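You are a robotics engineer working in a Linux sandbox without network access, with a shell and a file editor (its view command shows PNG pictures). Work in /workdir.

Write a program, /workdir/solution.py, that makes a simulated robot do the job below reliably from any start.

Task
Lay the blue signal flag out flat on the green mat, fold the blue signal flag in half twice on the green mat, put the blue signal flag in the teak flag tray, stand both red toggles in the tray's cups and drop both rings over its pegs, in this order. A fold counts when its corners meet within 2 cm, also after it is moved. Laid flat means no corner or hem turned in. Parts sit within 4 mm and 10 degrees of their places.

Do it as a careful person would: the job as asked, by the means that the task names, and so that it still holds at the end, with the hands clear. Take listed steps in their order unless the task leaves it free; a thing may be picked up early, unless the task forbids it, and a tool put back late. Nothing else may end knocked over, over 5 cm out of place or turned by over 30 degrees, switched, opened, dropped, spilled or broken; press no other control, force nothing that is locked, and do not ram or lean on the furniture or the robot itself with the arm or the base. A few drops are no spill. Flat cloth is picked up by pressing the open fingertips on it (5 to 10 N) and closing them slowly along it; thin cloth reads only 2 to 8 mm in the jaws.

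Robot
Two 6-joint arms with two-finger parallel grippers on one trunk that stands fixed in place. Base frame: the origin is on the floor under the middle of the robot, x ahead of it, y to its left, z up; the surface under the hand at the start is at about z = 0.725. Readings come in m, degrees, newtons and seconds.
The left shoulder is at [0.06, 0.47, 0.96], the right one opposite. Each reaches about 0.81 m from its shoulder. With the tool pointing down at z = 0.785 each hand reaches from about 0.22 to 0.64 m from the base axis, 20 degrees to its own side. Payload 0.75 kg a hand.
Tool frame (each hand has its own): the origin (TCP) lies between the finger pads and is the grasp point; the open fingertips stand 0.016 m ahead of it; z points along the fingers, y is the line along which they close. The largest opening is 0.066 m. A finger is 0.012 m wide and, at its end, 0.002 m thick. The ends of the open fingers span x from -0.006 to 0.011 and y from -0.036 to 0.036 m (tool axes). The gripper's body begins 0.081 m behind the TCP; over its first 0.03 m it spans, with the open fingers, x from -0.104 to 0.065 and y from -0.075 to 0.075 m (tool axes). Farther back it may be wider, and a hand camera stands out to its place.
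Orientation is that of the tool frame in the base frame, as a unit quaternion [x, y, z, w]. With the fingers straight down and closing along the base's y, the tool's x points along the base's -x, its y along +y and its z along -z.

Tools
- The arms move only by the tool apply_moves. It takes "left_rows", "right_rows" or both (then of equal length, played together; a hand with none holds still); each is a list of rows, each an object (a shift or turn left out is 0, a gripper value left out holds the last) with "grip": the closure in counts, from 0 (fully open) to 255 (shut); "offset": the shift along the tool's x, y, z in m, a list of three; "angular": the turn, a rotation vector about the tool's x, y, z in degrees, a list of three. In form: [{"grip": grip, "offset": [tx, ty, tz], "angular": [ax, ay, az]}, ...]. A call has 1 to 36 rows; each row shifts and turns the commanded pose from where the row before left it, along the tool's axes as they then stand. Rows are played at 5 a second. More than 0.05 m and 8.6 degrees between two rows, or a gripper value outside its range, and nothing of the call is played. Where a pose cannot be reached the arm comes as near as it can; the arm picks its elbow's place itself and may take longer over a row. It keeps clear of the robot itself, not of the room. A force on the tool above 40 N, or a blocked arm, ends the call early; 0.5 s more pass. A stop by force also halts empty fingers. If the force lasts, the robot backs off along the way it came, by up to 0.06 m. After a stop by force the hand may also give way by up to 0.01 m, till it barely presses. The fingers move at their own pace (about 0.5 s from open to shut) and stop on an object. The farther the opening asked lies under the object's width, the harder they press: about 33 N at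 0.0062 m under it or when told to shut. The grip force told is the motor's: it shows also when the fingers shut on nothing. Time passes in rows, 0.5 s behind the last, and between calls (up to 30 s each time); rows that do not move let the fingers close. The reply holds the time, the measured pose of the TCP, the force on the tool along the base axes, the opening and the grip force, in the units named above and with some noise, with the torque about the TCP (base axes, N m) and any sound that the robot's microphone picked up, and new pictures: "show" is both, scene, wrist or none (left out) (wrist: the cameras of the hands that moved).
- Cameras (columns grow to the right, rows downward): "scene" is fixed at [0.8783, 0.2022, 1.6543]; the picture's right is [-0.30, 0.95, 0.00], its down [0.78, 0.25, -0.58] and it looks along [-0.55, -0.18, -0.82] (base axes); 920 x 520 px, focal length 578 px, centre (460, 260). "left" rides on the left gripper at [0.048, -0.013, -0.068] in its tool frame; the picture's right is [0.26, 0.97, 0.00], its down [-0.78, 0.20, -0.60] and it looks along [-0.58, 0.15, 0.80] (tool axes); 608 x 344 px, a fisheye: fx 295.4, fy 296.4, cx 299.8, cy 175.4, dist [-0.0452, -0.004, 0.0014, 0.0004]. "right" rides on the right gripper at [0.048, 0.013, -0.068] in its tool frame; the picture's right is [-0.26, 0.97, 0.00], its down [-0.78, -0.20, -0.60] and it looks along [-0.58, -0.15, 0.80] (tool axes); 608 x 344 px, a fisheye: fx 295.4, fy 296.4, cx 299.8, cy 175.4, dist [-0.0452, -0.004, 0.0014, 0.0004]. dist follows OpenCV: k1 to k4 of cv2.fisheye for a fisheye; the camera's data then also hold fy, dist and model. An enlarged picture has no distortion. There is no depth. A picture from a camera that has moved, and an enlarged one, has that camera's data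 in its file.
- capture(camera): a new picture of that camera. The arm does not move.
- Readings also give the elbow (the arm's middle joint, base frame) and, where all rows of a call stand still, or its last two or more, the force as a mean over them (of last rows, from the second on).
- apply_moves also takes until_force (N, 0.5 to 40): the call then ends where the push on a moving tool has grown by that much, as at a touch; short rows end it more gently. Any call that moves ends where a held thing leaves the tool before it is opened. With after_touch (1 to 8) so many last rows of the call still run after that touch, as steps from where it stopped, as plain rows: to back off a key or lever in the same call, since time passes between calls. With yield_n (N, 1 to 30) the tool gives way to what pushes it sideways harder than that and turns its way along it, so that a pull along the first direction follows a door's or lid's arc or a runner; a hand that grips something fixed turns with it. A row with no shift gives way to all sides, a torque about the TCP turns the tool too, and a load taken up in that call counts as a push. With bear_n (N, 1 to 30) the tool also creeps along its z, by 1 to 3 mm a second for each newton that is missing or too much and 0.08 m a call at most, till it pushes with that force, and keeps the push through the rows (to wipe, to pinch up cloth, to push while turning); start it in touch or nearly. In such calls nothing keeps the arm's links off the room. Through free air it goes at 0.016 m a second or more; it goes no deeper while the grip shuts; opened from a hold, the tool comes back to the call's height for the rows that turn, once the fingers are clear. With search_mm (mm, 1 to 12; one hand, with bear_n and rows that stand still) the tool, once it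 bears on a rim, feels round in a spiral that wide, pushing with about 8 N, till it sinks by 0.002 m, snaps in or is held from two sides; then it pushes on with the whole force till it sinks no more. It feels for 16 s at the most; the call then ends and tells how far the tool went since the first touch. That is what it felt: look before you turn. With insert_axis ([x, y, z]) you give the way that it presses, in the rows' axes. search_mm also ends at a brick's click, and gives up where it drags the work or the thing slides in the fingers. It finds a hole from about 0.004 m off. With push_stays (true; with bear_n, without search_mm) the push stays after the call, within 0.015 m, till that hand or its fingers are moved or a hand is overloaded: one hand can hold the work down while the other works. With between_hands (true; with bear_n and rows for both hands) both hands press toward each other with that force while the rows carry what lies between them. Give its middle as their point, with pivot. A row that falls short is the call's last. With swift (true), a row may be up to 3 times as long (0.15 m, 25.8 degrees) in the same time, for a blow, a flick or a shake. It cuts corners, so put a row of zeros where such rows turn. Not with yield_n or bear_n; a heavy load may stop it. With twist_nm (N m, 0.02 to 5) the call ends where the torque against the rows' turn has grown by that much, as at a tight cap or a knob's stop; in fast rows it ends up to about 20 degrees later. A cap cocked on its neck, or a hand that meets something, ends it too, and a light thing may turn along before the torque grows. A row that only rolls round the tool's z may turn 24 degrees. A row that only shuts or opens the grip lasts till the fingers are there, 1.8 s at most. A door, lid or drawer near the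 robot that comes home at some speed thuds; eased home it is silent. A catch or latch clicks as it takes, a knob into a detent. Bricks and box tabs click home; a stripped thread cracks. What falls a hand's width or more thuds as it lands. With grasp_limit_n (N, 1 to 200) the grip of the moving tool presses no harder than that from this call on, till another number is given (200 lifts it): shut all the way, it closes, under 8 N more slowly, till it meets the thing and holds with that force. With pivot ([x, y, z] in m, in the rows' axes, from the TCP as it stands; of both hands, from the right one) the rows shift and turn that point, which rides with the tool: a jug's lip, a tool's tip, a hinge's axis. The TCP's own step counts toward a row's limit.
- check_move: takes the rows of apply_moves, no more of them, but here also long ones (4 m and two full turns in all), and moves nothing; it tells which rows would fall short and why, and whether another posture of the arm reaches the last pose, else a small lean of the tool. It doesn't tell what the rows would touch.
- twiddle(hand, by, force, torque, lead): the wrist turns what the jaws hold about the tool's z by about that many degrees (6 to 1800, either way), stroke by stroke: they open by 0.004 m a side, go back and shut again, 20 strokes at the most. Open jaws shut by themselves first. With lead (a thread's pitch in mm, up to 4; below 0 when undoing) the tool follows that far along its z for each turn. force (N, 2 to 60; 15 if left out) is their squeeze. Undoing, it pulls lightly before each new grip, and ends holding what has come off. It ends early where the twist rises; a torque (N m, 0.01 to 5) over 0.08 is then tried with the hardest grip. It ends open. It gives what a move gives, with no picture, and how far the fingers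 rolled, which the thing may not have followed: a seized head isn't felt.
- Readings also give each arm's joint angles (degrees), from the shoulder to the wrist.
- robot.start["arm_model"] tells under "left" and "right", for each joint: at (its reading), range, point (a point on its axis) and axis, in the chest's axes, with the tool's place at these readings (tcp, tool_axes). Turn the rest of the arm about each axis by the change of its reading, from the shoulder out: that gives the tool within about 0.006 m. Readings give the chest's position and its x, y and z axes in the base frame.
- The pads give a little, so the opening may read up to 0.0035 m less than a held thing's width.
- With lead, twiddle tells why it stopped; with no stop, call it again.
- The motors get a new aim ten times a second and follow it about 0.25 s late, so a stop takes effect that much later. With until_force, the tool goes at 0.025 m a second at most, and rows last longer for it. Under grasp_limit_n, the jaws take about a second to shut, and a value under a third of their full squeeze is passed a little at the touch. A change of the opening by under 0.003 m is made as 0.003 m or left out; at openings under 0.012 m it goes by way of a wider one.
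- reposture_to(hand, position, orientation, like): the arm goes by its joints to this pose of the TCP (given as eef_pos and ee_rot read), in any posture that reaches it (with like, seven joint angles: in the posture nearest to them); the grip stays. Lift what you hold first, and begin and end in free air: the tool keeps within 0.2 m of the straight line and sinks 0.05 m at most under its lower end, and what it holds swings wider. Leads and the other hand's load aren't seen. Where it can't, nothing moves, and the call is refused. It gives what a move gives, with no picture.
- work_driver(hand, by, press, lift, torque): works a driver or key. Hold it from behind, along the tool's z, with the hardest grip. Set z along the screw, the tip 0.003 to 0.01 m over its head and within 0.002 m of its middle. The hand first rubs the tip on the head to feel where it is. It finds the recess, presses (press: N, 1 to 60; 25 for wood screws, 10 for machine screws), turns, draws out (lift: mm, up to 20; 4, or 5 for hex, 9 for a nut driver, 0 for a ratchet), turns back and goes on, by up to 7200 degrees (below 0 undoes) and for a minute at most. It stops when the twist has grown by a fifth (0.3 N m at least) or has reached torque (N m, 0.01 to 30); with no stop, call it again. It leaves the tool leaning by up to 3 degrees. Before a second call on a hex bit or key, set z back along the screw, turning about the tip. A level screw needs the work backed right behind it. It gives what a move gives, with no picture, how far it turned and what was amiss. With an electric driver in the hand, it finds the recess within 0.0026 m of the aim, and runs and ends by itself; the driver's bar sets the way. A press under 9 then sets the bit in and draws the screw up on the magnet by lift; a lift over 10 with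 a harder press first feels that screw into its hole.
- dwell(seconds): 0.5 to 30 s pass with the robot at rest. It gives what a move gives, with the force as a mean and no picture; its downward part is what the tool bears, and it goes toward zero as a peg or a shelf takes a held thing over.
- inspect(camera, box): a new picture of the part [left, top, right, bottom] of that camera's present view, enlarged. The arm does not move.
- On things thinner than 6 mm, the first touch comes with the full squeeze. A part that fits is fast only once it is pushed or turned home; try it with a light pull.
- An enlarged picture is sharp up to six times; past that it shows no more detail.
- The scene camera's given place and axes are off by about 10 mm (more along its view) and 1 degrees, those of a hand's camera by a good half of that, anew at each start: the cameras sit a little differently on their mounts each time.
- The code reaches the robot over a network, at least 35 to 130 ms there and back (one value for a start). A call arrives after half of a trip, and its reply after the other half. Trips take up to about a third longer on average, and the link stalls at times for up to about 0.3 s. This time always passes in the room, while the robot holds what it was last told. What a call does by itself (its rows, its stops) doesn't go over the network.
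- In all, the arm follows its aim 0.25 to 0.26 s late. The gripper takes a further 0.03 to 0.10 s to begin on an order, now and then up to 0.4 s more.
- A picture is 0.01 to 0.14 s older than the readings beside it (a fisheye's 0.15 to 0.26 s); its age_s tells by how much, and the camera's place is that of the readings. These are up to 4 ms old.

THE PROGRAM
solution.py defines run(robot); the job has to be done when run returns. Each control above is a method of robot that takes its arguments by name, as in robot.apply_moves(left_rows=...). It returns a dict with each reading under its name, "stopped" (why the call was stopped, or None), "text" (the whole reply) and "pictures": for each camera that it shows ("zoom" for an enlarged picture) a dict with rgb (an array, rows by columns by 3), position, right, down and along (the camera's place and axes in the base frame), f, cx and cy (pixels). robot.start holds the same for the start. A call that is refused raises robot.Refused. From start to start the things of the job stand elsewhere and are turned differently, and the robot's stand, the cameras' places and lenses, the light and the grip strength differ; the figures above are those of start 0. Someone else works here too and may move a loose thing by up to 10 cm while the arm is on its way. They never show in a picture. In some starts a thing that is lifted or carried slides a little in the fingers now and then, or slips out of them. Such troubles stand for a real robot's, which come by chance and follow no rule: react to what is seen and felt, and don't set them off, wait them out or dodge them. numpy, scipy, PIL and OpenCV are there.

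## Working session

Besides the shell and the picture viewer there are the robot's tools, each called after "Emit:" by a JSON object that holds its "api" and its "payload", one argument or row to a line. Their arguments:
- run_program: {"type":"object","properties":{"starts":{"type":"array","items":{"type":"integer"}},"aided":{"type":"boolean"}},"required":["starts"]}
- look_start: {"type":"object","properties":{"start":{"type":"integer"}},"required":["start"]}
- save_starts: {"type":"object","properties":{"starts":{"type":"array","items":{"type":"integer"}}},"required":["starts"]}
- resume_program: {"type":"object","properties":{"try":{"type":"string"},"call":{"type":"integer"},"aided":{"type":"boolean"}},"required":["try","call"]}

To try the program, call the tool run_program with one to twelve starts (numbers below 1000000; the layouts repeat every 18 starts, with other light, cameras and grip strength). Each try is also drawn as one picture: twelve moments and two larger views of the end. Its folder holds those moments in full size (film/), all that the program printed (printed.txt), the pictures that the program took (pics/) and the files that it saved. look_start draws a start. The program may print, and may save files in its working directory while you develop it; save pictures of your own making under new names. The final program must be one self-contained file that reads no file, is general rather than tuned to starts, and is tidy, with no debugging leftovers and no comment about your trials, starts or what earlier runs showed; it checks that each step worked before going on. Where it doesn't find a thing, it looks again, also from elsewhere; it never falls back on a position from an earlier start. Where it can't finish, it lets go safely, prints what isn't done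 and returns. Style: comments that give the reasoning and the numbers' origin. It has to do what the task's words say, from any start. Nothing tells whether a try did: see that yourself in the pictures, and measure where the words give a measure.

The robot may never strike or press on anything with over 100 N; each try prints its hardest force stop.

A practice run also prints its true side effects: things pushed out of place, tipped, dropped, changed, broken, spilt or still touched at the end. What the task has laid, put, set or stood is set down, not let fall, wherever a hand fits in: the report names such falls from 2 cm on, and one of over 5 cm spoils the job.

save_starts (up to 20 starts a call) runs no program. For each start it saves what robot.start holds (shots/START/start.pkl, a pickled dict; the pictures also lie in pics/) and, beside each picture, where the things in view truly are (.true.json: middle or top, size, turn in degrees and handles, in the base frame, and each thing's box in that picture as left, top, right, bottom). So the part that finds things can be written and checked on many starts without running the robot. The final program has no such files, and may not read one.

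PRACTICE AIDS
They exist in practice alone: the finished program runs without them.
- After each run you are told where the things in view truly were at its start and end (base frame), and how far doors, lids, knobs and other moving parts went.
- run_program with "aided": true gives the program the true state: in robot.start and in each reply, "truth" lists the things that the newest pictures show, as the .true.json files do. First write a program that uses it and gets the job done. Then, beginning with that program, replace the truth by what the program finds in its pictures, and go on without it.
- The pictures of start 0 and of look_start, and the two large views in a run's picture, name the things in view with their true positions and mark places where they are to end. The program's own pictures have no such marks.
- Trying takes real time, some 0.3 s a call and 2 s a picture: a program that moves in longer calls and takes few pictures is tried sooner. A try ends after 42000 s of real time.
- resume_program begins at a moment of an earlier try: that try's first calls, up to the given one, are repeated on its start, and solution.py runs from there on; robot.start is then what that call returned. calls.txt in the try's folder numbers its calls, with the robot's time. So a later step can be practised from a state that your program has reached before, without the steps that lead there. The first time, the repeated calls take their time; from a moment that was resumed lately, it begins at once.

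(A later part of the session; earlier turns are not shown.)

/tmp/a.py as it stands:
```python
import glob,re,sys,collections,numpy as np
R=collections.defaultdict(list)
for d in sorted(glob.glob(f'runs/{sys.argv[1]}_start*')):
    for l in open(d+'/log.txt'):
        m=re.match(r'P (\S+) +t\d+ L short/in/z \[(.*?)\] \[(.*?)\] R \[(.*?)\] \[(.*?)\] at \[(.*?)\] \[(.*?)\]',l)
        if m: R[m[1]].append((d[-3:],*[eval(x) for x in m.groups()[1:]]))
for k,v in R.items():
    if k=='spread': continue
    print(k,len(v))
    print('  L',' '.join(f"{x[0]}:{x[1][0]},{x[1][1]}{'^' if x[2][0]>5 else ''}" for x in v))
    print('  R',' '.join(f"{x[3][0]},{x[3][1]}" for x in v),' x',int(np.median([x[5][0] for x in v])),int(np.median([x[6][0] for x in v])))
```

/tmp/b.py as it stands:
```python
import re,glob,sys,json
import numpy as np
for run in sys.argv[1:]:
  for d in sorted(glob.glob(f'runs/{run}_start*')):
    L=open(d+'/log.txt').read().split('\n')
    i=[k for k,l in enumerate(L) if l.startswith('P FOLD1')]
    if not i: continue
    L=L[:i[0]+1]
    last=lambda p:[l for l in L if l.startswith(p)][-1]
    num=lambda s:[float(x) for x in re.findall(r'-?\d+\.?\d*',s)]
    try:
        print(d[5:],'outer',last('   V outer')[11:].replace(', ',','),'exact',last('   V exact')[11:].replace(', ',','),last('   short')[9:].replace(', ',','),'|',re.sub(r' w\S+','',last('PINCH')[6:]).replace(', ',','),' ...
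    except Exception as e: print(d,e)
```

```bash
cd /workdir && cat src/20_arm.py src/25_clear.py
```

```text
# ---------------------------------------------------------------- arms and cameras

HAND = 0.2      # from the wrist's centre to the TCP, as in the arm model
# How far each joint trails its command through friction, measured in free air.
STICTION = np.radians([0.2, 1.0, 0.5, 0.25, 0.42, 0.35])
# The torque per radian of lead, from how far the hand gives under a known push.
STIFFNESS = np.array([200.0, 200.0, 170.0, 30.0, 45.0, 30.0])


class SceneCamera:
    name = "scene"

    def __init__(self):
        self.mount, self.balance = np.zeros(6), np.ones(3)

    def camera_pose(self, told, joints):
        return told @ nudge(self.mount)


class Arm:
    """One arm: its kinematics, its calibration and the pose last commanded.

    The readings come from the motors, so the true pose is that of joints which
    stand off by small constant angles. All callers work in true poses.
    """

    def __init__(self, name, start):
        self.name, self.side = name, 1 if name == "left" else -1
        model = start["arm_model"][name]
        self.real = [j for j, axis in enumerate(model["axis"]) if np.any(axis)]
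        chest = frame(np.array(start["chest axes"]).T, start["chest position"])
        self.axes = unit(np.array(model["axis"])[self.real] @ chest[:3, :3].T)
        self.points = apply(chest, np.array(model["point"])[self.real])
        self.zero = np.radians(model["at"])[self.real]
        self.limits = np.radians(model["range"])[self.real]
        u, _, v = np.linalg.svd(np.array(model["tool_axes"]).T)
        self.home = chest @ frame(u @ v, model["tcp"])
        self.shoulder = self.points[1]
        self.offsets, self.mount, self.balance = np.zeros(6), np.zeros(6), np.ones(3)
        self.joints = self.zero
        self.read(start)
        self.command, self.grip, self.push = self.joints, 0.0, np.zeros(3)

    def read(self, reply):
        def get(key):
            return reply[f"{self.name}_{key}"]
        self.told = frame(Rotation.from_quat(get("ee_rot")).as_matrix(), get("eef_pos"))
        # The pose is read more finely than the joint angles, so these are refined from it.
        self.joints = self.solve(self.told, np.radians(get("joint angles"))[self.real])[0]
        self.width, self.force = get("grip_width"), np.array(get("ft_force"))

    def chain(self, q):
        """Tool pose, joint axes and a point on each axis at the joint angles q."""
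        T, axes, points = np.eye(4), [], []
        for axis, point, angle in zip(self.axes, self.points, q - self.zero):
            axes.append(T[:3, :3] @ axis)
            points.append(T[:3, :3] @ point + T[:3, 3])
            R = turn(axis * angle)
            T = T @ frame(R, point - R @ point)
        return T @ self.home, np.array(axes), np.array(points)

    def solve(self, goal, q=None):
        """Joint angles for a tool pose by damped Newton steps, and whether they reach it."""
        q = np.array(self.joints if q is None else q)
        for _ in range(60):
            T, axes, points = self.chain(q)
            # The hand's length weighs turns against shifts.
            miss = np.r_[goal[:3, 3] - T[:3, 3], HAND * rotvec(goal[:3, :3] @ T[:3, :3].T)]
            if np.linalg.norm(miss) < 5e-5:
                return q, True
            J = np.c_[np.cross(axes, T[:3, 3] - points), HAND * axes].T
            step = np.linalg.solve(J.T @ J + 1e-5 * np.eye(6), J.T @ miss)
            q = np.clip(q + step * min(1, 0.3 / np.abs(step).max()), *self.limits.T)
        return q, False

    def posture(self, goal):
        """The usual joint angles (elbow up, wrist bent down) for a pose, or None."""
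        azimuth = self.outward(goal[:3, 3] - HAND * goal[:3, 2])
        roll = wrapped(bearing(goal[:3, 1]) - 90 - azimuth)
        for guess in (roll, roll - 360 * np.sign(roll)):
            q, reached = self.solve(goal, np.radians([-self.side * azimuth, 20, 100, 0, 60,
                                                      self.side * np.clip(guess, -170, 170)]))
            if reached and q[4] > 0:
                return q
        return None

    def error(self, q):
        """What turns a pose as read at the joint angles q into the true one."""
        return self.chain(q + self.offsets)[0] @ inverse(self.chain(q)[0])

    def camera_pose(self, told, joints):
        return self.error(joints) @ told @ nudge(self.mount)

    @property
    def pose(self):
        return self.chain(self.joints + self.offsets)[0]

    def outward(self, point):
        return bearing(np.asarray(point)[:2] - self.shoulder[:2])

    def stretch(self, goal):
        """Distance from shoulder to wrist; the arm is straight at 0.606 m."""
        return np.linalg.norm(goal[:3, 3] - HAND * goal[:3, 2] - self.shoulder)

    def line(self, goals, counts):
        """Joint angles (as read) along straight lines through true poses."""
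        q, last, track = self.joints + self.offsets, self.pose, []
        for goal, n in zip(goals, counts):
            for i in range(n):
                q = self.solve(between(last, goal, (i + 1) / n), q)[0]
                track.append(q - self.offsets)
            dbg('reach', self, goal, q)
            last = goal
        return track

    def bend(self, q, force):
        """The lead of each joint that makes the fingertips push with this force."""
        T, axes, points = self.chain(q)
        return np.cross(axes, tips_of(T) - points) @ force / STIFFNESS

    def commands(self, track, push):
        """Joint commands for a track: each joint is led by as much as friction holds it back.

        The push of the fingertips changes to the new one over the first rows.
        """
        lead = self.command - self.joints - self.bend(self.joints, self.push)
        last, out = self.joints, []
        for i, q in enumerate(track):
            lead = np.clip(lead + 6 * (q - last), -STICTION, STICTION)
            share = min(1, (i + 1) / min(len(track), 3))
            out.append(q + lead + self.bend(q, self.push + share * (push - self.push)))
            last = q
        self.push = push
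        return out

    def reckon(self, track):
        """Correct the command, which the robot does not report, after a move in free air.

        Pressing and stops shift it, but a joint that has just moved trails it by its stiction.
        """
        first = max(len(track) - 4, 0)
        asked, went = track[-1] - track[first], self.joints - track[first]
        moving = (np.abs(asked) > 1.5 * STICTION) | (first == 0) & (went * np.sign(asked) > 0.002)
        lead = np.clip(self.command - self.joints, -STICTION, STICTION)
        self.command = self.joints + np.where(moving, np.sign(asked) * STICTION, lead)


class Rig:
    """Both arms and the three cameras behind the robot's calls."""

    def __init__(self, robot):
        self.robot = robot
        self.left, self.right = self.arms = [Arm(n, robot.start) for n in ("left", "right")]
        self.scene = SceneCamera()
        self.reply = robot.start

    def other(self, arm):
        return self.right if arm is self.left else self.left

    def look(self, camera, box=None):
        if box is None:
            picture = self.robot.capture(camera=camera.name)["pictures"][camera.name]
        else:
            box = [int(round(b)) for b in box]
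            picture = self.robot.inspect(camera=camera.name, box=box)["pictures"]["zoom"]
        return View(picture, camera, getattr(camera, "joints", None))

    def play(self, commands, grips=None, **options):
        """Send each arm through its list of joint commands, one row each."""
        rows = {arm: [] for arm in commands}
        for k in range(len(next(iter(commands.values())))):
            ends = {arm: (arm.chain(arm.command)[0], arm.chain(c[k])[0]) for arm, c in commands.items()}
            # A row may shift by 0.05 m and turn by 8.6 degrees; swift ones by three times that.
            scale = 3 if options.get("swift") else 1
            n = max(count_rows(A, B, 0.049 * scale, 0.148 * scale) for A, B in ends.values())
            for arm, (A, B) in ends.items():
                arm.command = commands[arm][k]
                for i in range(n):
                    step = inverse(between(A, B, i / n)) @ between(A, B, (i + 1) / n)
                    rows[arm].append({"offset": step[:3, 3].round(6).tolist(),
                                      "angular": np.degrees(rotvec(step[:3, :3])).round(4).tolist()})
                    if grips and arm in grips:
                        arm.grip = rows[arm][-1]["grip"] = float(np.clip(grips[arm][k], 0, 255))
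        for first in range(0, len(rows[arm]), 36):
            part = {a.name + "_rows": r[first:first + 36] for a, r in rows.items()}
            self.reply = self.robot.apply_moves(**part, **options)
            for arm in self.arms:
                arm.read(self.reply)
            if self.reply["stopped"]:
                dbg('log', 'STOP', self.reply['t'], self.reply['stopped'][:70])
                for arm in commands:
                    arm.command = arm.joints
                break
        return self.reply

    def run(self, tracks, rest=0, free=True, jaws=None, push=None, **options):
        """Follow joint tracks, while the jaws go evenly to the given openings."""
        count = len(next(iter(tracks.values())))
        grips = {arm: np.linspace(arm.grip, 255 * (1 - width / JAW), count + 1)[1:]
                 for arm, width in (jaws or {}).items()}
        commands = {arm: arm.commands(track, push[arm] if push else np.zeros(3))
                    for arm, track in tracks.items()}
        starts = {arm: arm.joints for arm in tracks}
        reply = self.play({arm: c + c[-1:] * rest for arm, c in commands.items()},
                          {arm: np.r_[g, [g[-1]] * rest] for arm, g in grips.items()}, **options)
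        if free and not push and not reply["stopped"] and "bear_n" not in options:
            for arm, track in tracks.items():
                arm.reckon([starts[arm]] + track)
        return reply

    def move(self, paths, speed=0.15, **options):
        """Move on straight lines through true poses, the arms in step; speed is in m/s."""
        paths = {arm: p if isinstance(p, list) else [p] for arm, p in paths.items()}
        counts = np.max([[count_rows(A, B, speed / 5, 0.13) for A, B in zip([arm.pose] + p, p)]
                         for arm, p in paths.items()], axis=0)
        return self.run({arm: arm.line(p, counts) for arm, p in paths.items()}, **options)

    def travel(self, goals, height=0.08, **options):
        """Go up till all of each hand is so far above the table, across, and down to the goals."""
        def raised(T):
            lowest = min(apply(T, BODY_POINTS)[:, 2].min(), tips_of(T)[2] - 0.033 * abs(T[2, 1]))
            return shifted(T, UP * max(0.0, TABLE + height - lowest))
        ways = {arm: [arm.pose, raised(arm.pose), raised(goal), goal] for arm, goal in goals.items()}
        postures = {arm: arm.posture(way[2]) for arm, way in ways.items()}
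        if any(q is None for q in postures.values()):
            raise Trouble("a place is out of reach")
        tracks = {arm: [arm.joints] for arm in goals}
        for leg in range(3):
            count = max(count_rows(way[leg], way[leg + 1], 0.046, 0.135) for way in ways.values())
            if all(np.allclose(way[leg], way[leg + 1], atol=0.004) for way in ways.values()) and leg != 1:
                continue
            for arm, way in ways.items():
                q = first = tracks[arm][-1] + arm.offsets
                for share in np.arange(1, count + 1) / count:
                    T = between(way[leg], way[leg + 1], share)
                    if leg == 1:
                        # The joints choose the way round, so that none of them meets its stop.
                        q = first + share * (postures[arm] - first)
                        T[:3, :3] = arm.chain(q)[0][:3, :3]
                        T[0, 3] += max(0.0, 0.015 - platform_gap(T))
                    q = arm.solve(T, q)[0]
                    tracks[arm].append(q - arm.offsets)
        return self.run({arm: track[1:] for arm, track in tracks.items()}, **options)

    def peer(self, goals, height=0.08, **options):
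        """Travel to these poses and return what each hand's camera sees there."""
        # The pictures are up to 0.26 s old, so the hands rest a moment first.
        reply = self.travel(goals, height, rest=2, show="wrist", **options)
        return {arm: View(reply["pictures"][arm.name], arm, arm.joints) for arm in goals}

    def close_up(self, camera, view, points):
        """An enlarged picture round these points; view is the camera's present whole picture."""
        pixels, size = view.pixels(np.array(points)), np.array(view.rgb.shape[1::-1])
        low, high = np.clip(pixels.min(0), 0, size - 50), np.clip(pixels.max(0), 50, size)
        return self.look(camera, np.r_[low, np.maximum(high, low + 50)])

    def overhead(self, middle, half):
        """The scene camera's enlarged picture of the table so far round this middle."""
        whole = View(self.robot.start["pictures"]["scene"], self.scene)
        low, high = at(middle, TABLE) - at(half, 0), at(middle, TABLE) + at(half, 0)
        return self.close_up(self.scene, whole, box_corners(low, high))

    def home_in(self, goals, heights, force=10.0):
        """Come down over the goals by these heights; tells whether the way was free.

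        Each step makes up for the last one's miss. Joints that keep turning one way
        are not held up by their stiction, so three steps mostly end within 1 mm;
        if the hand is still too high, the last one is made again.
        """
        for step, height in enumerate(list(heights) + [heights[-1]] * 2):
            if step >= len(heights) and all(arm.pose[2, 3] < T[2, 3] + height + 0.0025 for arm, T in goals.items()):
                break
            reply = self.move(lifted(goals, height), 0.07)
            if reply["stopped"] or any(arm.force[2] > force for arm in goals):
                return False
        return True

    def hold(self, arms, rows, jaws=None, **options):
        """Stand still for so many rows, while the jaws go to the given openings."""
        grips = {arm: np.linspace(arm.grip, 255 * (1 - width / JAW), rows + 1)[1:]
                 for arm, width in (jaws or {}).items()}
        return self.play({arm: [arm.command] * rows for arm in arms}, grips, **options)


def count_rows(A, B, shift, twist):
    """How many rows lead from one pose to another within these steps."""
    return int(np.ceil(max(np.linalg.norm(B[:3, 3] - A[:3, 3]) / shift,
                           np.linalg.norm(rotvec(A[:3, :3].T @ B[:3, :3])) / twist, 1)))
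# ---------------------------------------------------------------- reach and clearance

REACH = 0.588                          # the longest stretch of an arm that still leaves it nimble
PLATFORM = np.array([0.18, 0.835])     # front and top of the robot's own platform, as pictured
# The hand as boxes (low corner, high corner) in tool axes, measured in pictures:
# rail, body and wrist, stalk, the box on it, and the camera.
HAND_BOXES = np.array([
    [[-0.028, -0.076, -0.100], [0.028, 0.076, -0.074]],
    [[-0.030, -0.028, -0.225], [0.030, 0.028, -0.074]],
    [[-0.070, -0.020, -0.140], [-0.030, 0.020, -0.100]],
    [[-0.110, -0.026, -0.138], [-0.064, 0.026, -0.094]],
    [[0.028, -0.026, -0.094], [0.063, 0.026, -0.066]]])
BODY_POINTS = np.array([low + share * (high - low) for low, high in HAND_BOXES
                        for share in itertools.product(np.linspace(0, 1, 4), repeat=3)])


def platform_gap(T):
    p = apply(T, BODY_POINTS)
    return np.maximum(p[:, 0] - PLATFORM[0], p[:, 2] - PLATFORM[1]).min()


def hand_gap(A, B):
    """The least distance between the bodies of two hands."""
    def one_way(T):
        p = apply(T, BODY_POINTS)[:, None]
        out = np.maximum(HAND_BOXES[:, 0] - p, p - HAND_BOXES[:, 1])
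        return np.linalg.norm(np.maximum(out, 0), axis=-1).min()
    return min(one_way(inverse(A) @ B), one_way(inverse(B) @ A))
```

```bash
cd /workdir && cat src/70_parts.py src/50_tray.py
```

```text
# ---------------------------------------------------------------- stowing toggles and rings

# Only the left hand reaches the loose parts and only the right one the tray, so
# each part is passed on by this place on the mat.
HANDOVER = np.array([0.31, 0.0, TABLE])
# A lying toggle is taken along the first bearing with the fingers leaning back, and stood
# up along the second with them leaning forward: the hand stays 28 mm off the table both times.
LYING_YAW, LYING_LEAN, RAISING_YAW = -45, -35, 120


def nimble(arm, T):
    return arm.stretch(T) < REACH and platform_gap(T) > 0.012 and arm.posture(T) is not None


def standing(held, yaw, bottom):
    """The tool pose that stands a held part, given in tool axes, upright on this point."""
    R = attitude(yaw)
    R = turn(unit(np.cross(R @ held.axis, -UP)) * np.radians(held.tilt)) @ R
    return frame(R, bottom + UP * held.HALF - R @ held.centre)


class PartMover:
    """Finds the toggles and rings and brings them to their cups and pegs."""

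    def __init__(self, rig, keeper):
        self.rig, self.keeper = rig, keeper
        self.filled, self.misses, self.last = [], 0, None

    def arm_for(self, point):
        """The arm that works at this place; the other one gets out of its way."""
        arm = self.rig.right if point[1] < 0.04 else self.rig.left
        retire(self.rig, [self.rig.other(arm)])
        return arm

    def guesses(self, kind):
        """Places where such a part may be: where it just was, then by the scene camera, then by the hands'."""
        rig, half = self.rig, np.array([0.19, 0.22])
        if self.last is not None:
            yield kind(self.last)
        retire(rig, rig.arms)
        # The mat comes first, so that the hand-over place is free for the next part.
        for middle in ([0.4, 0.0], [0.4, 0.38], [0.4, -0.38]):
            view = rig.overhead(middle, half)
            dbg('keep', rig, 'zone', view)
            yield from kind.candidates(view, middle, half)
        for y, x in itertools.product((0.32, 0.54, 0.08, -0.16, -0.4), (0.32, 0.52)):
            arm = self.arm_for([x, y])
            view = rig.peer({arm: lookout(arm, at([x, y], TABLE), 0.26, arm.outward([x, y]))}, jaws={arm: JAW})[arm]
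            dbg('keep', rig, 'sweep', view)
            yield from kind.candidates(view, [x, y], 0.15)

    def is_loose(self, part):
        return all(np.linalg.norm((part.centre - self.keeper.tray.world(socket))[:2]) > 0.022
                   for socket in self.filled)

    def examine(self, guess):
        """The part near this guess from close by, with the picture that shows it; or None."""
        rig, arm = self.rig, self.arm_for(guess.centre)
        poses = (lookout(arm, guess.centre, 0.19, arm.outward(guess.centre) + turned, lean)
                 for lean in (0, -20) for turned in (0, -40, 40))
        pose = next((T for T in poses if nimble(arm, T)), None)
        if pose is None:
            return None
        view = rig.peer({arm: pose}, jaws={arm: JAW})[arm]
        dbg('keep', rig, 'look', view)
        for rough in list(filter(self.is_loose, guess.candidates(view, guess.centre, 0.05)))[:2]:
            zoom = rig.close_up(arm, view, box_corners(rough.centre - 0.03, rough.centre + 0.03))
            part = rough.fitted(zoom)
            dbg('part', rig, 'lookz', part, zoom)
            if part:
                return part, zoom
        return None

    def search(self, kind):
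        for _ in range(2):
            for guess in filter(self.is_loose, self.guesses(kind)):
                found = self.examine(guess)
                if found:
                    return found
        raise Trouble(f"a {kind.NAME} is not to be found")

    def grasps(self, arm, part, view):
        """Tool poses that take the part across its level diameter, the best first."""
        ways = []
        if part.tilt < 12:
            # The fingertips need free ground, which shows no edges.
            plan = Plan(view, part.centre, 0.03, part.centre[2] + part.GRIP, 0.0005)
            clutter = np.linalg.norm(slopes(plan.rgb, 1.5), axis=(2, 3))
            for turned in range(-120, 121, 20):
                R = attitude(arm.outward(part.centre) + turned)
                x, y = np.moveaxis(np.abs((plan.points - part.centre) @ R[:, :2]), -1, 0)
                cost = clutter[(x < 0.008) & (np.abs(y - part.WIDTH / 2 - 0.007) < 0.005)].mean()
                # The hand leans only where it has to: away from the platform, or toward a far part.
                ways += [(cost + 1e-4 * abs(turned) + 2e-3 * abs(lean), R @ turn([0, -np.radians(lean), 0]), part.GRIP)
                         for lean in (0, -7, 7, -14, 14, -21, 21)]
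        else:
            for yaw, sign in ((bearing(part.axis), -1), (bearing(-part.axis), 1)):
                turned = abs(wrapped(yaw - arm.outward(part.centre))) / 180
                ways.append((2 + turned, attitude(yaw), 0.0))
                if part.tilt < 45:
                    ways.append((turned, attitude(yaw, sign * min(part.tilt, 33)), part.GRIP))
                elif np.linalg.norm(part.centre - HANDOVER) < 0.05 and abs(wrapped(yaw - LYING_YAW)) < 25:
                    ways.append((0, attitude(yaw, LYING_LEAN), -sign * part.GRIP))
        # The middle of the pads lies 2.5 mm toward the camera from the tool's axis.
        poses = [tips_at(part.centre + shift * part.axis + R @ [-0.0025, 0, part.BITE], R)
                 for _, R, shift in sorted(ways, key=lambda way: way[0])]
        return list(itertools.islice((T for T in poses if nimble(arm, T)), 8))

    def grips(self, arm, part):
        """Whether the jaws read this part's width, less the 1.5 mm that the pads give."""
        return abs(arm.width + 0.0015 - part.WIDTH) < 0.003

    def pick(self, arm, part, view):
        """Take the part; returns it in tool axes, or None with the hand open and clear."""
        rig, grasps = self.rig, self.grasps(arm, part, view)
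        if not grasps:
            raise Trouble(f"a {part.NAME} lies out of reach")
        # After a miss the hand comes another way, and opens less so that it fits into a gap.
        grasp, opening = grasps[2 * (self.misses // 2) % len(grasps)], part.WIDTH + (0.015, 0.008)[self.misses % 2]
        view = rig.peer({arm: shifted(grasp, -0.04 * grasp[:3, 2])}, 0.06, jaws={arm: opening})[arm]
        zoom = rig.close_up(arm, view, part.surround(0.008))
        fresh = part.fitted(zoom, known=True)
        dbg('part', rig, 'hoverz', fresh, zoom)
        if fresh is None:
            return None
        grasp = shifted(grasp, fresh.centre - part.centre)
        rig.home_in({arm: grasp}, (0.02, 0.009, 0.0))
        dbg('goal', rig, 'grasp', arm, grasp)
        if tips_of(arm.pose)[2] < tips_of(grasp)[2] + 0.003:
            rig.hold([arm], 3, jaws={arm: 0})
            dbg('arm', rig, 'shut', arm)
            if self.grips(arm, part):
                self.misses = 0
                return fresh.moved(inverse(arm.pose))
        self.misses += 1
        self.let_go(arm, opening)
        return None

    def let_go(self, arm, opening):
        self.rig.hold([arm], 2, jaws={arm: opening})
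        self.rig.move({arm: [shifted(arm.pose, UP * h) for h in (0.012, 0.045)]}, 0.08)

    def carry(self, arm, held, pose, clearance):
        """Bring the held part to a pose with its bottom so high, and measure it in the jaws there.

        Returns it and the camera's picture; a part that has slipped out is None.
        """
        rig = self.rig
        below = tips_of(arm.pose)[2] - held.moved(arm.pose).points()[:, 2].min()
        view = rig.peer({arm: pose}, clearance + max(below, 0.0 if held.tilt < 30 else 0.02))[arm]
        fresh = None
        if self.grips(arm, held):
            part = held.moved(arm.pose)
            zoom = rig.close_up(arm, view, part.surround(0.008))
            fresh = part.fitted(zoom, known=True) or part
            dbg('part', rig, 'heldz', fresh, zoom)
        dbg('arm', rig, 'carried', arm)
        return fresh and fresh.moved(inverse(arm.pose)), view

    def set_down(self, arm, held):
        """Stand the held part on the hand-over place, or lay it there if it is held crosswise."""
        def goal():
            if held.tilt < 25:
                return standing(held, arm.outward(HANDOVER), HANDOVER)
            if arm is self.rig.right and held.RED and held.tilt < 65 and abs(bearing(held.axis)) < 20:
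                return standing(held, RAISING_YAW, HANDOVER)
            R = attitude(LYING_YAW)
            return frame(R, HANDOVER - at(R @ held.centre, (held.points() @ R[2]).min()))
        opening, self.last = held.WIDTH + 0.012, HANDOVER + UP * held.HALF
        held, _ = self.carry(arm, held, shifted(goal(), UP * 0.025), 0.032)
        if held and not self.rig.reply["stopped"]:
            self.rig.home_in({arm: goal()}, (0.014, 0.006, 0.0005))
            dbg('goal', self.rig, 'down', arm, goal())
        self.let_go(arm, opening)

    def enter(self, held, mouth):
        """Lower the held part from the pose at its socket's mouth to its seat; tells whether it went in."""
        rig, arm = self.rig, self.rig.right
        for _ in range(3):
            rig.move({arm: shifted(mouth, UP * 0.018)}, 0.1)
            rig.home_in({arm: mouth}, (0.011, 0.006, 0.0015))
            dbg('goal', rig, 'mouth', arm, mouth)
            if np.linalg.norm((arm.pose - mouth)[:2, 3]) < held.PLAY:
                break
        for depth in (0.0035, 0.007):
            rig.move({arm: shifted(mouth, -UP * depth)}, 0.04, free=False)
            dbg('goal', rig, 'in', arm, mouth)
            if arm.force[2] > 8:
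                rig.move({arm: shifted(mouth, UP * 0.012)}, 0.06)
                return False
        bottom = held.moved(arm.pose).centre[2] - held.HALF
        rig.move({arm: shifted(arm.pose, UP * (TABLE + held.SEAT - bottom))}, 0.04)
        dbg('goal', rig, 'seat', arm, mouth)
        return True

    def insert(self, held, socket):
        """Put the part that the right hand holds into its cup or over its peg, or else set it down."""
        rig, arm, tray = self.rig, self.rig.right, self.keeper.tray
        expected, ahead, opening = tray.world(socket), heading(tray.yaw), held.WIDTH + 0.009
        # What is measured is least sure along the camera's view, so further attempts aim to either side.
        for shift in (0.0, -0.0013, 0.0013):
            # The part waits 22 mm beyond the socket, where it does not hide it.
            hover = standing(held, tray.yaw, at(expected + 0.022 * ahead, TABLE + held.CARRY))
            held, view = self.carry(arm, held, hover, held.CARRY)
            if held is None:
                break
            zoom = rig.close_up(arm, view, box_corners(expected - 0.022, expected + 0.022))
            top = held.SOCKET(expected).fitted(zoom)
            dbg('keep', rig, 'socketz', zoom)
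            dbg('log', 'socket off', top and mm(top.centre - expected), 'held', mm(held.centre), round(held.tilt))
            if top is None or held.tilt > 15:
                return self.set_down(arm, held)
            if self.enter(held, standing(held, tray.yaw, top.centre + shift * ahead)):
                break
        else:
            return self.set_down(arm, held)
        self.let_go(arm, opening)

    def bring(self, kind, socket):
        """Take one loose part, by way of the hand-over place, to this socket."""
        for _ in range(10):
            part, view = self.search(kind)
            arm, self.last = self.arm_for(part.centre), part.centre
            held = self.pick(arm, part, view)
            if held and arm is self.rig.right and held.tilt < 15:
                self.last = None
                return self.insert(held, socket)
            if held:
                self.set_down(arm, held)

    def vacant(self, kind, sockets):
        """Those of the sockets that hold no such part within 4 mm and 10 degrees, by a fresh look."""
        rig, arm = self.rig, self.arm_for(HANDOVER)
        tray, vacant, self.filled = self.keeper.find(), [], []
        view = rig.peer({arm: lookout(arm, tray.world(sockets).mean(0), 0.19, tray.yaw)})[arm]
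        for socket in sockets:
            seat = kind(at(tray.world(socket), TABLE + Tray.SEATS + kind.HALF))
            zoom = rig.close_up(arm, view, seat.surround(0.012))
            part = seat.fitted(zoom, known=True)
            dbg('part', rig, 'seatz', part, zoom)
            # A part that is not in its place stands at least 21 mm beside it or 13 mm too high.
            if part and part.tilt < 10 and np.all(np.abs(part.centre - seat.centre) < [0.012, 0.012, 0.008]):
                self.filled.append(socket)
            else:
                vacant.append(socket)
        return vacant

    def stow(self, kind, sockets):
        for _ in range(8):
            vacant = self.vacant(kind, sockets)
            if not vacant:
                return
            self.keeper.make_room(HANDOVER[0], HANDOVER[1] - 0.06)
            self.bring(kind, vacant[0])
        raise Trouble(f"a {kind.NAME} does not go into its place")
# ---------------------------------------------------------------- moving the tray

def resting_place(arm):
    """Out of the other hand's way and out of the scene camera's view of the mat."""
    return tips_at([0.29, arm.side * 0.36, TABLE + 0.16], attitude(0, 0))


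def retire(rig, arms):
    away = {arm: resting_place(arm) for arm in arms
            if np.linalg.norm((arm.pose - resting_place(arm))[:3, 3]) > 0.02}
    if away:
        rig.travel(away)


def lookout(arm, target, distance, yaw, lean=0.0):
    """The pose from which the hand camera sees the target just clear of the fingertips."""
    sight = unit([-0.30, arm.side * 0.12, 0.95])
    for tilt in range(0, 40, 3):
        R = tilted(attitude(yaw, lean), -heading(arm.outward(target)), tilt)
        T = frame(R, target - R @ (sight * distance + [0.048, -arm.side * 0.013, -0.068]))
        if arm.stretch(T) < REACH - 0.02:
            break
    return T


class TrayKeeper:
    """Knows where the tray is, slides it aside for the work and brings it back afterwards."""

    def __init__(self, rig):
        self.rig, self.tray = rig, None
        self.moved = np.zeros(3)       # by the robot; what others do to it is theirs to answer for

    def find(self, closely=True):
        """Look for the tray afresh, and refine what the scene camera shows by the right hand's."""
        rig, arm = self.rig, self.rig.right
        scene = rig.look(rig.scene)
        tray = rough_tray(scene) or self.tray
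        if tray is None or closely:
            places = [(0.4, -0.33), (0.4, -0.45)] if tray is None else [tray.world([-0.03, 0, 0])] * 2
            for place, yaw in zip(places, (0, 60)):
                view = rig.peer({arm: lookout(arm, at(place, TABLE), 0.3, yaw, -5)}, jaws={arm: JAW})[arm]
                dbg('keep', rig, 'tray', view)
                guesses = filter(None, (tray, self.tray, rough_tray(view)))
                found = next(filter(None, (guess.seen(views) for guess in guesses
                                           for views in ([scene, view], [view]))), None)
                if found:
                    break
            else:
                raise Trouble("the tray is not to be found")
            tray = found
        self.tray = tray
        dbg('tray', rig, tray)
        return tray

    def slide(self, change):
        """Take the tray by its right wall and change its place (x, y, turn) by so much."""
        rig, arm = self.rig, self.rig.right
        for _ in range(3):
            before = self.tray
            grasps = [tips_at(tray.world([0.02, -0.122, 0.016]), attitude(tray.yaw))
                      for tray in (before, Tray(before.place + change))]
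            rig.travel({arm: shifted(grasps[0], UP * 0.03)}, jaws={arm: 0.03})
            rig.move({arm: grasps[0]}, 0.06)
            rig.hold([arm], 3, jaws={arm: 0})
            dbg('arm', rig, 'wall', arm)
            # The wall is 6 mm thick.
            if arm.width > 0.002:
                rig.move({arm: grasps[1]}, 0.07)
            dbg('arm', rig, 'slid', arm)
            rig.hold([arm], 2, jaws={arm: 0.024})
            self.tray = Tray(before.place + change)
            done = self.find().place - before.place
            self.moved, change = self.moved + done, change - done
            if np.linalg.norm(change[:2]) < 0.018 and abs(change[2]) < np.radians(12):
                return
        raise Trouble("the tray does not slide as it should")

    def make_room(self, near, right):
        """Clear the flag's place, given by its near and right hems, and the way to the pegs."""
        corners = self.tray.world(Tray.BODY)
        rim = np.linspace(corners[:, None], corners[None], 12).reshape(-1, 3)
        # Beside the near corners the tilted right hand needs 75 mm, elsewhere 30 mm do.
        gaps = np.where(rim[:, 0] < near + 0.13, 0.075, 0.03)
        aside = min(0.0, np.min(right - gaps - rim[:, 1]))
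        # Over a peg the hand camera has to stay 25 mm clear of the robot's platform.
        sockets = self.tray.world(np.vstack([Tray.CUPS, Tray.PEGS]))
        ahead = max(0.0, PLATFORM[0] + 0.088 - sockets[:, 0].min())
        if np.hypot(ahead, aside) > 0.008:
            self.slide(np.array([ahead, aside - 0.005 * (aside < 0), 0.0]))

    def put_back(self):
        if np.linalg.norm(self.moved[:2]) > 0.025 or abs(self.moved[2]) > np.radians(15):
            self.find()
            self.slide(-self.moved)
```

```bash
cd /workdir && cat src/45_flag_sight.py dev/devtools.py dev/e_flag.py dev/full.py; ls /tmp/ed.py /tmp/a.py /tmp/b.py
```

```text
# ---------------------------------------------------------------- seeing the flag

FLAG = np.array([0.300, 0.378])    # depth and width of the spread flag, measured
HOIST = 0.024                      # width of the white strip along its left hem
# The corners' order: near left, near right, far right, far left.
DIAGONALS = np.array([[-1, 1, 0], [-1, -1, 0], [1, -1, 0], [1, 1, 0]])


class Border:
    """Where the flag ends in a picture: points on the table, with outward normals.

    White is much like the grey table, so it counts as flag only on a given mat;
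    beyond that mat's edge the white strip is taken to lie left of the blue.
    """

    def __init__(self, view, middle, half, step, mat=None):
        plan = Plan(view, middle, half, TABLE + 0.001, step)
        rgb = smooth(plan.rgb)
        cloth, green = is_blue(rgb), is_green(rgb)
        if mat is not None and green.any():
            white = ~green & (rgb.min(2) > 0.95 * np.median(rgb[green, 1]))
            rows = round(HOIST / step)
            strip = cv2.dilate(opened(cloth, 1).astype(np.uint8), np.ones((rows, 1)), anchor=(0, rows - 1)) > 0
            cloth = closed(cloth | np.where(mat.covers(plan.points, 0.003), white, strip), 3)
        cloth = sum(blobs(opened(cloth, 1), 3e-4 / step ** 2), np.zeros(cloth.shape))
        p, n = edges(smooth(255 * cloth, 1.5), 20)
        inside, outside = (sample(rgb, p + n * d / step) for d in (0.005, -0.005))
        # Where the black robot lies outside, it only hides the flag.
        free = is_green(outside) | (outside[:, 0] > 0.6 * inside[:, 2])
        self.points = plan.world(p[free]) * [1, 1, 0] + TABLE * UP
        self.normals = np.c_[-n[free], np.zeros(free.sum())]
        self.step = step

    def extreme(self, way):
        return self.points[np.argmax(self.points @ way)] if len(self.points) else None

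    def bulge(self, point, out, aside=0.008):
        """How far beyond this point the border passes it, judged from so far to either side."""
        beyond, beside = (self.points - point) @ out, (self.points - point) @ np.cross(UP, out)
        near = (self.normals @ out > 0.5) & (np.abs(beside) < aside) & (np.abs(beyond) < 0.03)
        return np.median(beyond[near]) if near.any() else 0.0

    def hem(self, start, along, out, length, within):
        """The hem that runs about so from start, as (point, direction), or None."""
        s, d = (self.points - start) @ along, (self.points - start) @ out
        keep = (self.normals @ out > 0.85) & (s > 0.005) & (s < length) & (np.abs(d) < within)
        s, d = s[keep], d[keep]
        if len(s) < 5:
            return None
        # Of all slopes up to 11 degrees, take the line that has most points within 1.5 mm.
        offsets = np.sort(d - np.linspace(-0.2, 0.2, 21)[:, None] * s)
        votes = np.array([np.searchsorted(o, o + 0.003) - np.arange(len(o)) for o in offsets])
        i, j = np.unravel_index(np.argmax(votes), votes.shape)
        on = np.abs(d - (i - 10) * 0.02 * s - offsets[i, j] - 0.0015) < 0.002
        if on.sum() * self.step < max(0.012, 0.2 * length):
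            return None
        s, d = s[on], d[on]
        # A short piece tells little about the slope, which then stays as expected.
        slope = np.mean((s - s.mean()) * d) / (s.var() + 0.008 ** 2)
        return start + (d.mean() - slope * s.mean()) * out, unit(along + slope * out)


class Corner:
    """A corner of the flag, with the directions in which its side hem and cross hem leave it."""

    def __init__(self, point, along, inward):
        self.point, self.along, self.inward = at(point, TABLE), unit(along), unit(inward)

    def spot(self, along, inward, height=0.0):
        return self.point + along * self.along + inward * self.inward + height * UP

    def seen(self, view, within=0.025, lengths=(0.1, 0.1)):
        """This corner as the picture shows it, where the lines of its hems cross; or None.

        A curled tip misleads, so the lines are better than the tip itself.
        """
        strip = HOIST if self.inward[1] < 0 else 0.0
        border = Border(view, self.spot(0.04, 0.04 + strip), 0.1, 0.0007)
        start = self.spot(0, strip)
        side = border.hem(start, self.along, -self.inward, lengths[0], within)
        cross = border.hem(start, self.inward, -self.along, lengths[1], within)
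        if side is None or cross is None:
            return None
        steps = np.linalg.solve(np.c_[side[1], -cross[1]][:2], (cross[0] - side[0])[:2])
        return Corner(side[0] + steps[0] * side[1] - strip * cross[1], side[1], cross[1])


def corners_from(points):
    """The four corners of a quadrilateral, given as points in the usual order."""
    return [Corner(points[i], points[3 - i] - points[i], points[i ^ 1] - points[i]) for i in range(4)]


def rough_flag(rig, mat):
    """The flag's corners from the scene camera, as its farthest points along the diagonals."""
    border = Border(rig.look(rig.scene), (0.48, 0.0), np.array([0.29, 0.48]), 0.002, mat)
    if len(border.points) < 100:
        return None
    return corners_from([border.extreme(way) for way in DIAGONALS])


def sharp_corners(plan, mask, span, out):
    """Where the outline of a mask turns sharply within so many mm to either side and points about this way."""
    found, n = [], round(span / plan.step)
    for contour in cv2.findContours(mask.astype(np.uint8), cv2.RETR_EXTERNAL, cv2.CHAIN_APPROX_NONE)[0]:
        if len(contour) < 12 * n:
            continue
        points = plan.world(ndimage.gaussian_filter1d(contour[:, 0].astype(float), 1.0, axis=0, mode="wrap"))
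        before, after = unit(points - np.roll(points, n, 0)), unit(np.roll(points, -n, 0) - points)
        sharpness = np.degrees(np.arctan2(0.05 - np.cross(before, after)[:, 2], np.sum(before * after, 1)))
        ways = unit(before - after)
        keep = (sharpness > 50) & (sharpness == ndimage.maximum_filter1d(sharpness, 2 * n + 1, mode="wrap"))
        found += [(p, w) for p, w in zip(points[keep], ways[keep]) if w @ out > 0.45]
    return found


def loose_corners(view, near, out):
    """The tips of the folded flag's corners near a point, as lists of the white and the blue ones.

    out is the way from the flag's middle to them. The white ones lie on top; a blue
    one shows only where it stands out from under them.
    """
    plan = Plan(view, near, 0.07, near[2] + 0.005, 0.0003)
    rgb = smooth(plan.rgb, 0.8)
    r, g, b = channels(rgb)
    clear = view.shows(plan.points, 1)
    # White cloth takes on a little of the colour of the mat or the tray under it.
    white = opened((b > 0.72 * r) & (b < 1.25 * r) & (r > 0.93 * g) & (g > 0.4 * np.percentile(g, 99)) & clear, 2)
    blue = (b > 1.15 * np.maximum(r, g)) & (b > 45) & clear
    ground = (is_green(rgb) | is_wood(rgb)) & clear
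    cloth = next(iter(blobs(closed(white | blue, 2), 5000)), np.zeros_like(blue))
    inner = ndimage.binary_erosion(clear, iterations=15)

    def share(mask, point):
        return sample(mask.astype(float), plan.cells([point]))[0]
    whites = [p for p, way in sharp_corners(plan, closed(white & cloth, 3), 0.003, out)
              if share(inner, p) > 0.5 and share(ground | blue, p + 0.002 * way) > 0.5]
    blues = [p for p, way in sharp_corners(plan, cloth, 0.002, out)
             if share(inner, p) > 0.5 and share(ground, p + 0.002 * way) > 0.5 and share(blue, p - 0.0012 * way) > 0.5]
    # Both white corners are equally far from the flag's middle; what lies well behind is a ripple in the hem.
    whites = [p for p in whites if p @ out > max(q @ out for q in whites) - 0.012]
    if not whites and (white & cloth).any():
        # A tip that has been pressed blunt is still the white that lies farthest out.
        whites = [max(plan.points[white & cloth][::5], key=lambda p: p @ out)]
    return [[at(p, near[2]) for p in tips] for tips in (whites, blues)]
import pickle, os, time, traceback
np.set_printoptions(suppress=True,linewidth=200,precision=4)
_f=open("log.txt","w")
def log(*a):
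    _f.write(" ".join(str(i) for i in a)+"\n"); _f.flush()
def thing(r,name): return [t for t in r.get('truth',[]) if t['name']==name]
def logflag(rig,tag=''):
    f=thing(rig.reply,'blue signal flag')
    if f: f=f[0]; log('   flag',tag,f['own_corners'],'open',f['lies_open'],'top',f['top_z'])
    return f
def logarm(rig,tag,goals=None):
    for a in goals or rig.arms:
        log(f"{tag:9s}{a.name[0]} t{rig.reply['t']:.1f} tip",tips_of(a.pose).round(4),'err',((tips_of(a.pose)-tips_of(goals[a]))*1000).round(1) if goals else '','F',a.force,'w',a.width,rig.reply[a.name+'_grasp_force'],rig.reply['stopped'] or '')
def save_cal(rig,mat,name='cal.pkl'):
    pickle.dump(dict(bal=[c.balance for c in [rig.scene]+rig.arms],mat=mat.place,scene=rig.scene.mount,arms={a.name:(a.offsets,a.mount,a.command,a.grip) for a in rig.arms}),open(name,'wb'))
def load_cal(rig,name,cmd=False):
    d=pickle.load(open(name,'rb')); rig.scene.mount=d['scene']
    for c,b in zip([rig.scene]+rig.arms,d['bal']): c.balance=b
    for a in rig.arms:
        a.offsets,a.mount=d['arms'][a.name][:2]
        if cmd: a.command,a.grip=d['arms'][a.name][2:]
    return Mat(*d['mat'])

_n=[0]
def snap(rig,tag,c=(0.42,0.02),half=0.26,z=TABLE):
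    P=rig.scene_view.pixels(np.array([[c[0]+a*half*0.8,c[1]+b*half,z] for a in(-1,1) for b in(-1,1)]))
    v=rig.look(rig.scene,np.r_[np.maximum(P.min(0),0),np.minimum(P.max(0),[919,519])])
    keep(v,tag); return v
def keep(v,tag):
    _n[0]+=1; cv2.imwrite(f's{_n[0]:02d}_{tag}.jpg',np.clip(v.rgb[...,::-1],0,255).astype(np.uint8))
START=int(os.getcwd().split('start')[-1].split('_')[0])
VIEWS=[]; DEV=dict(off=np.zeros(2))
def pack(v): return dict(rgb=np.clip(v.rgb,0,255).astype(np.uint8),focal=v.focal,centre=v.centre,dist=v.dist,pose=v.pose,who=v.owner.name,tool=getattr(v.owner,'pose',None),width=getattr(v.owner,'width',None))
def mm(x): return (np.asarray(x)*1000).round().astype(int).tolist()
def truth(rig,name='blue signal flag'):
    if rig.reply.get('truth'): DEV['truth']=rig.reply['truth']
    return [t for t in DEV.get('truth',[]) if t['name']==name]
def true_corners(rig):
    f=truth(rig); return np.array(f[0]['own_corners'])+np.r_[DEV['off'],0] if f else None
def dbg(kind,*a):
    if kind=='log': return log('  ',*a)
    if kind=='reach':
        e=np.linalg.norm(tips_of(a[0].chain(a[2])[0])-tips_of(a[1]))
        if e>0.002: log('   UNREACHED',a[0].name,mm(e),mm(tips_of(a[1])),np.degrees(a[2]).round())
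        return
    rig=a[0]; t=f"t{rig.reply['t']:.0f}"
    if kind=='state':
        C=true_corners(rig); s=''
        if C is not None:
            f=truth(rig)[0]; D=np.linalg.norm(C[:,None]-C,axis=2)*1000
            s=f"C {mm(C-UP*TABLE)} d03 {D[0,3]:.0f} d12 {D[1,2]:.0f} MAX {D.max():.0f} open {f['lies_open']} top {f['top_z']}".replace(', ',',')
        log(f"S {a[1]:8s}",t,*[f"{x.name[0]}{mm(tips_of(x.pose)-UP*TABLE)}w{x.width*1000:.1f}".replace(', ',',') for x in a[2]],s,(rig.reply['stopped'] or '')[:50])
    elif kind=='stroke': log('     stroke',*[f"{x.name[0]} {np.degrees(np.arcsin(x.pose[2,1])-a[2][x]):.2f} z{(tips_of(x.pose)[2]-TABLE)*1000:.1f} F{x.force[2]:.0f} w{x.width*1000:.1f} |" for x in a[1]],(rig.reply['stopped'] or '')[:50])
    elif kind=='keep':
        truth(rig)
        for v in a[2:]: keep(v,a[1]+v.owner.name[0]); VIEWS.append((a[1],pack(v),DEV.get('truth'),DEV['off']))
    elif kind=='zoom': dbg('keep',rig,a[1],rig.look(a[2],(120,0,480,220)))
    elif kind=='wrist': dbg('keep',rig,a[1],rig.look(a[2]))
    elif kind=='corners':
        C=true_corners(rig)
        log('   V',a[1],*[None if c is None else mm((c.point-(0 if C is None else C[i]))[:2]) for i,c in enumerate(a[2])])
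    elif kind=='upper':
        C=true_corners(rig); arm,c,g=a[1:]; i=0 if c.inward[1]<0 else 1
        log('   V upper',arm.name[0],None if g is None else mm(g),'' if C is None else f"true {mm([(C[3-i]-c.point)@c.along,(C[3-i]-c.point)@c.inward])} corner err {mm((c.point-C[i])[:2])}")
    elif kind=='tray':
        T=truth(rig,'teak flag tray'); log('   V tray',t,mm(a[1].place[:2]),round(a[1].yaw,1),'' if not T else f"err {mm(a[1].place[:2]-T[0]['centre'][:2]-DEV['off'])} {a[1].yaw-T[0]['yaw']-90:.1f}")
    elif kind=='arm': x=a[2]; log(f"   A {a[1]:8s}",t,x.name[0],((tips_of(x.pose)-UP*TABLE)*1000).round(1),f"w{x.width*1000:.1f}",'F',x.force,(rig.reply['stopped'] or '')[:60],*a[3:])
    elif kind=='goal': x=a[2]; log(f"   G {a[1]:8s}",t,x.name[0],'off',((tips_of(x.pose)-tips_of(a[3]))*1000).round(1),'rot',round(np.degrees(np.linalg.norm(rotvec(x.pose[:3,:3].T@a[3][:3,:3]))),1),'F',x.force,(rig.reply['stopped'] or '')[:60])
    elif kind=='part':
        dbg('keep',rig,a[1],a[3]); p=a[2]; T=truth(rig,'flag toggle')+truth(rig,'halyard ring'); s=''
        if p and T:
            q=min(T,key=lambda q:np.linalg.norm(q['centre']-p.centre)); s=f"err {((p.centre-q['centre']-np.r_[DEV['off'],0])*1000).round(1)} {q['name'][-6:]} tilt {q['tilt']}"
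        log('   P',a[1],t,*([p.NAME,mm(p.centre-TABLE*UP),f'tilt {p.tilt:.0f}'] if p else ['NONE']),s)
    elif kind in globals(): globals()[kind](*a)
def begin(robot):
    """fresh start or resumed try"""
    path=f'/workdir/dev/cal/{START}.pkl'
    if robot.start['t']>1:
        s0=pickle.load(open('/workdir/shots/0/start.pkl','rb'))
        for k in ('arm_model','chest axes','chest position'): robot.start.setdefault(k,s0[k])
        if 'scene' not in robot.start.setdefault('pictures',{}): robot.start['pictures']['scene']=robot.capture(camera='scene')['pictures']['scene']
    rig=Rig(robot)
    if os.path.exists(path) and (robot.start['t']>1 or DEV.get('cached',True)):
        mat=load_cal(rig,path)
        for x in rig.arms: x.grip=255*(1-x.width/JAW)
    else:
        mat=calibrate(rig); save_cal(rig,mat)
    import json
    T=json.load(open(f'/workdir/shots/{START%18}/pics/000_scene.true.json'))['things']
    DEV['off']=mat.place[:2]-[t for t in T if t['name']=='green mat'][0]['top'][:2]
    return rig,mat
def guarded(f):
    def run(robot):
        try: f(robot)
        except Trouble as e: log('TROUBLE',e); print('TROUBLE',e)
        except Exception: log(traceback.format_exc()); print('CRASH')
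        finally: pickle.dump(VIEWS,open('views.pkl','wb'))
    return run
def fresh(rig):
    if not rig.reply.get('truth'):
        r=rig.robot.capture(camera='scene')
        if r.get('truth'): DEV['truth']=r['truth']
    return true_corners(rig)
def aim(rig,goals): log('   aim',*[f"{a.name[0]}{((tips_of(a.pose)-tips_of(T))*1000).round(1)}" for a,T in goals.items()])
def pinched(rig):
    C=fresh(rig)
    if C is not None: log('PINCH',*[f"{a.name[0]} w{a.width*1000:.1f} d {mm([tips_of(a.pose)[0]-C[i,0], C[3-i,0]-tips_of(a.pose)[0]])}" for i,a in enumerate(rig.arms)])
def aim2(rig,arm,T):
    C=true_corners(rig); log('   aim2',arm.name[0],((tips_of(arm.pose)-tips_of(T))*1000).round(1),round(wrapped(bearing(arm.pose[:3,1])-bearing(T[:3,1])),1),*([] if C is None else ['vs truth y',mm(tips_of(arm.pose)[1]-C[:,1].mean()),'yaw',round(wrapped(bearing(arm.pose[:3,1])-bearing(C[0]+C[3]-C[1]-C[2])),1)]))
def pairs(rig, tag):
    C=fresh(rig)
    if C is None: return
    f = truth(rig)[0]
    log(f"P {tag:7s} t{rig.reply['t']:.0f} L short/in/z", mm([C[0,0]-C[3,0], C[0,1]-C[3,1]]), mm(C[[0,3],2]-TABLE), 'R', mm([C[1,0]-C[2,0], C[2,1]-C[1,1]]), mm(C[[1,2],2]-TABLE), 'at', mm(C[0,:2]), mm(C[1,:2]), f['lies_open'], f['top_z'])
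def shape(rig, tag):
    C=fresh(rig)
    if C is None: return
    f = truth(rig)[0]; D = np.linalg.norm(C[:, None] - C, axis=2) * 1000; H=np.linalg.norm((C[:, None] - C)[...,:2], axis=2) * 1000; m = C.mean(0) * [1, 1, 0] + TABLE * UP
    log(f"Q {tag:7s} t{rig.reply['t']:.0f} MAX {D.max():.0f} H {H.max():.0f} at {mm(m[:2])} {mm(C - m)} top {f['top_z']}".replace(', ', ','), *[f"w{a.width*1000:.1f}" for a in rig.arms], (rig.reply['stopped'] or '')[:60])
ORDER=[216,217,218,219,220,221,222,223,224,228,230,232]
def grip(rig,arms): log('   grip',*[f"{a.name[0]} w{a.width*1000:.1f} {rig.reply[a.name+'_grasp_force']}" for a in arms])
def tips(rig,near,W,B):
    C=true_corners(rig); T=np.array(W+B)
    if not len(T): return log('   tips NONE near',mm(near[:2]))
    m=T.mean(0) if C is None else C.mean(0)
    log('   tips W',mm([(p-m)[:2] for p in W]),'B',mm([(p-m)[:2] for p in B]),'spread',mm(np.linalg.norm(T[:,None]-T,axis=2).max()),'near off',mm((near-m)[:2]),'' if C is None else f"true {mm((C-m)[:,:2])}")
def clamp(rig,arm,off,zero):
    C=true_corners(rig); p=tips_of(arm.pose)
    log(f"K {arm.name[0]} t{rig.reply['t']:.0f} w {arm.width*1000:.1f} off {off*1000:.1f} zero {zero*1000:.1f} at {mm(p-TABLE*UP)}",'' if C is None else f"true {(C[:,1].mean()-p[1])*1000:.1f} C {mm(C-at(p,TABLE))} top {truth(rig)[0]['top_z']}".replace(', ',','))
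def calibrated(rig,mat):
    import json
    T=json.load(open(f'/workdir/shots/{START%18}/pics/000_scene.true.json'))['things']
    DEV['off']=mat.place[:2]-[t for t in T if t['name']=='green mat'][0]['top'][:2]
    save_cal(rig,mat); log('CAL',rig.reply['t'],'mat',mm(mat.place[:2]),'off',mm(DEV['off']))
@guarded
def run(robot):
    rig,mat=begin(robot)
    LEAST[0]=2
    keeper=TrayKeeper(rig)
    middle=fold_flag(rig,mat,keeper)
    stow_flag(rig,keeper,middle)
    shape(rig,'STOWED')
run=guarded(run)
/tmp/a.py
/tmp/b.py
/tmp/ed.py
```

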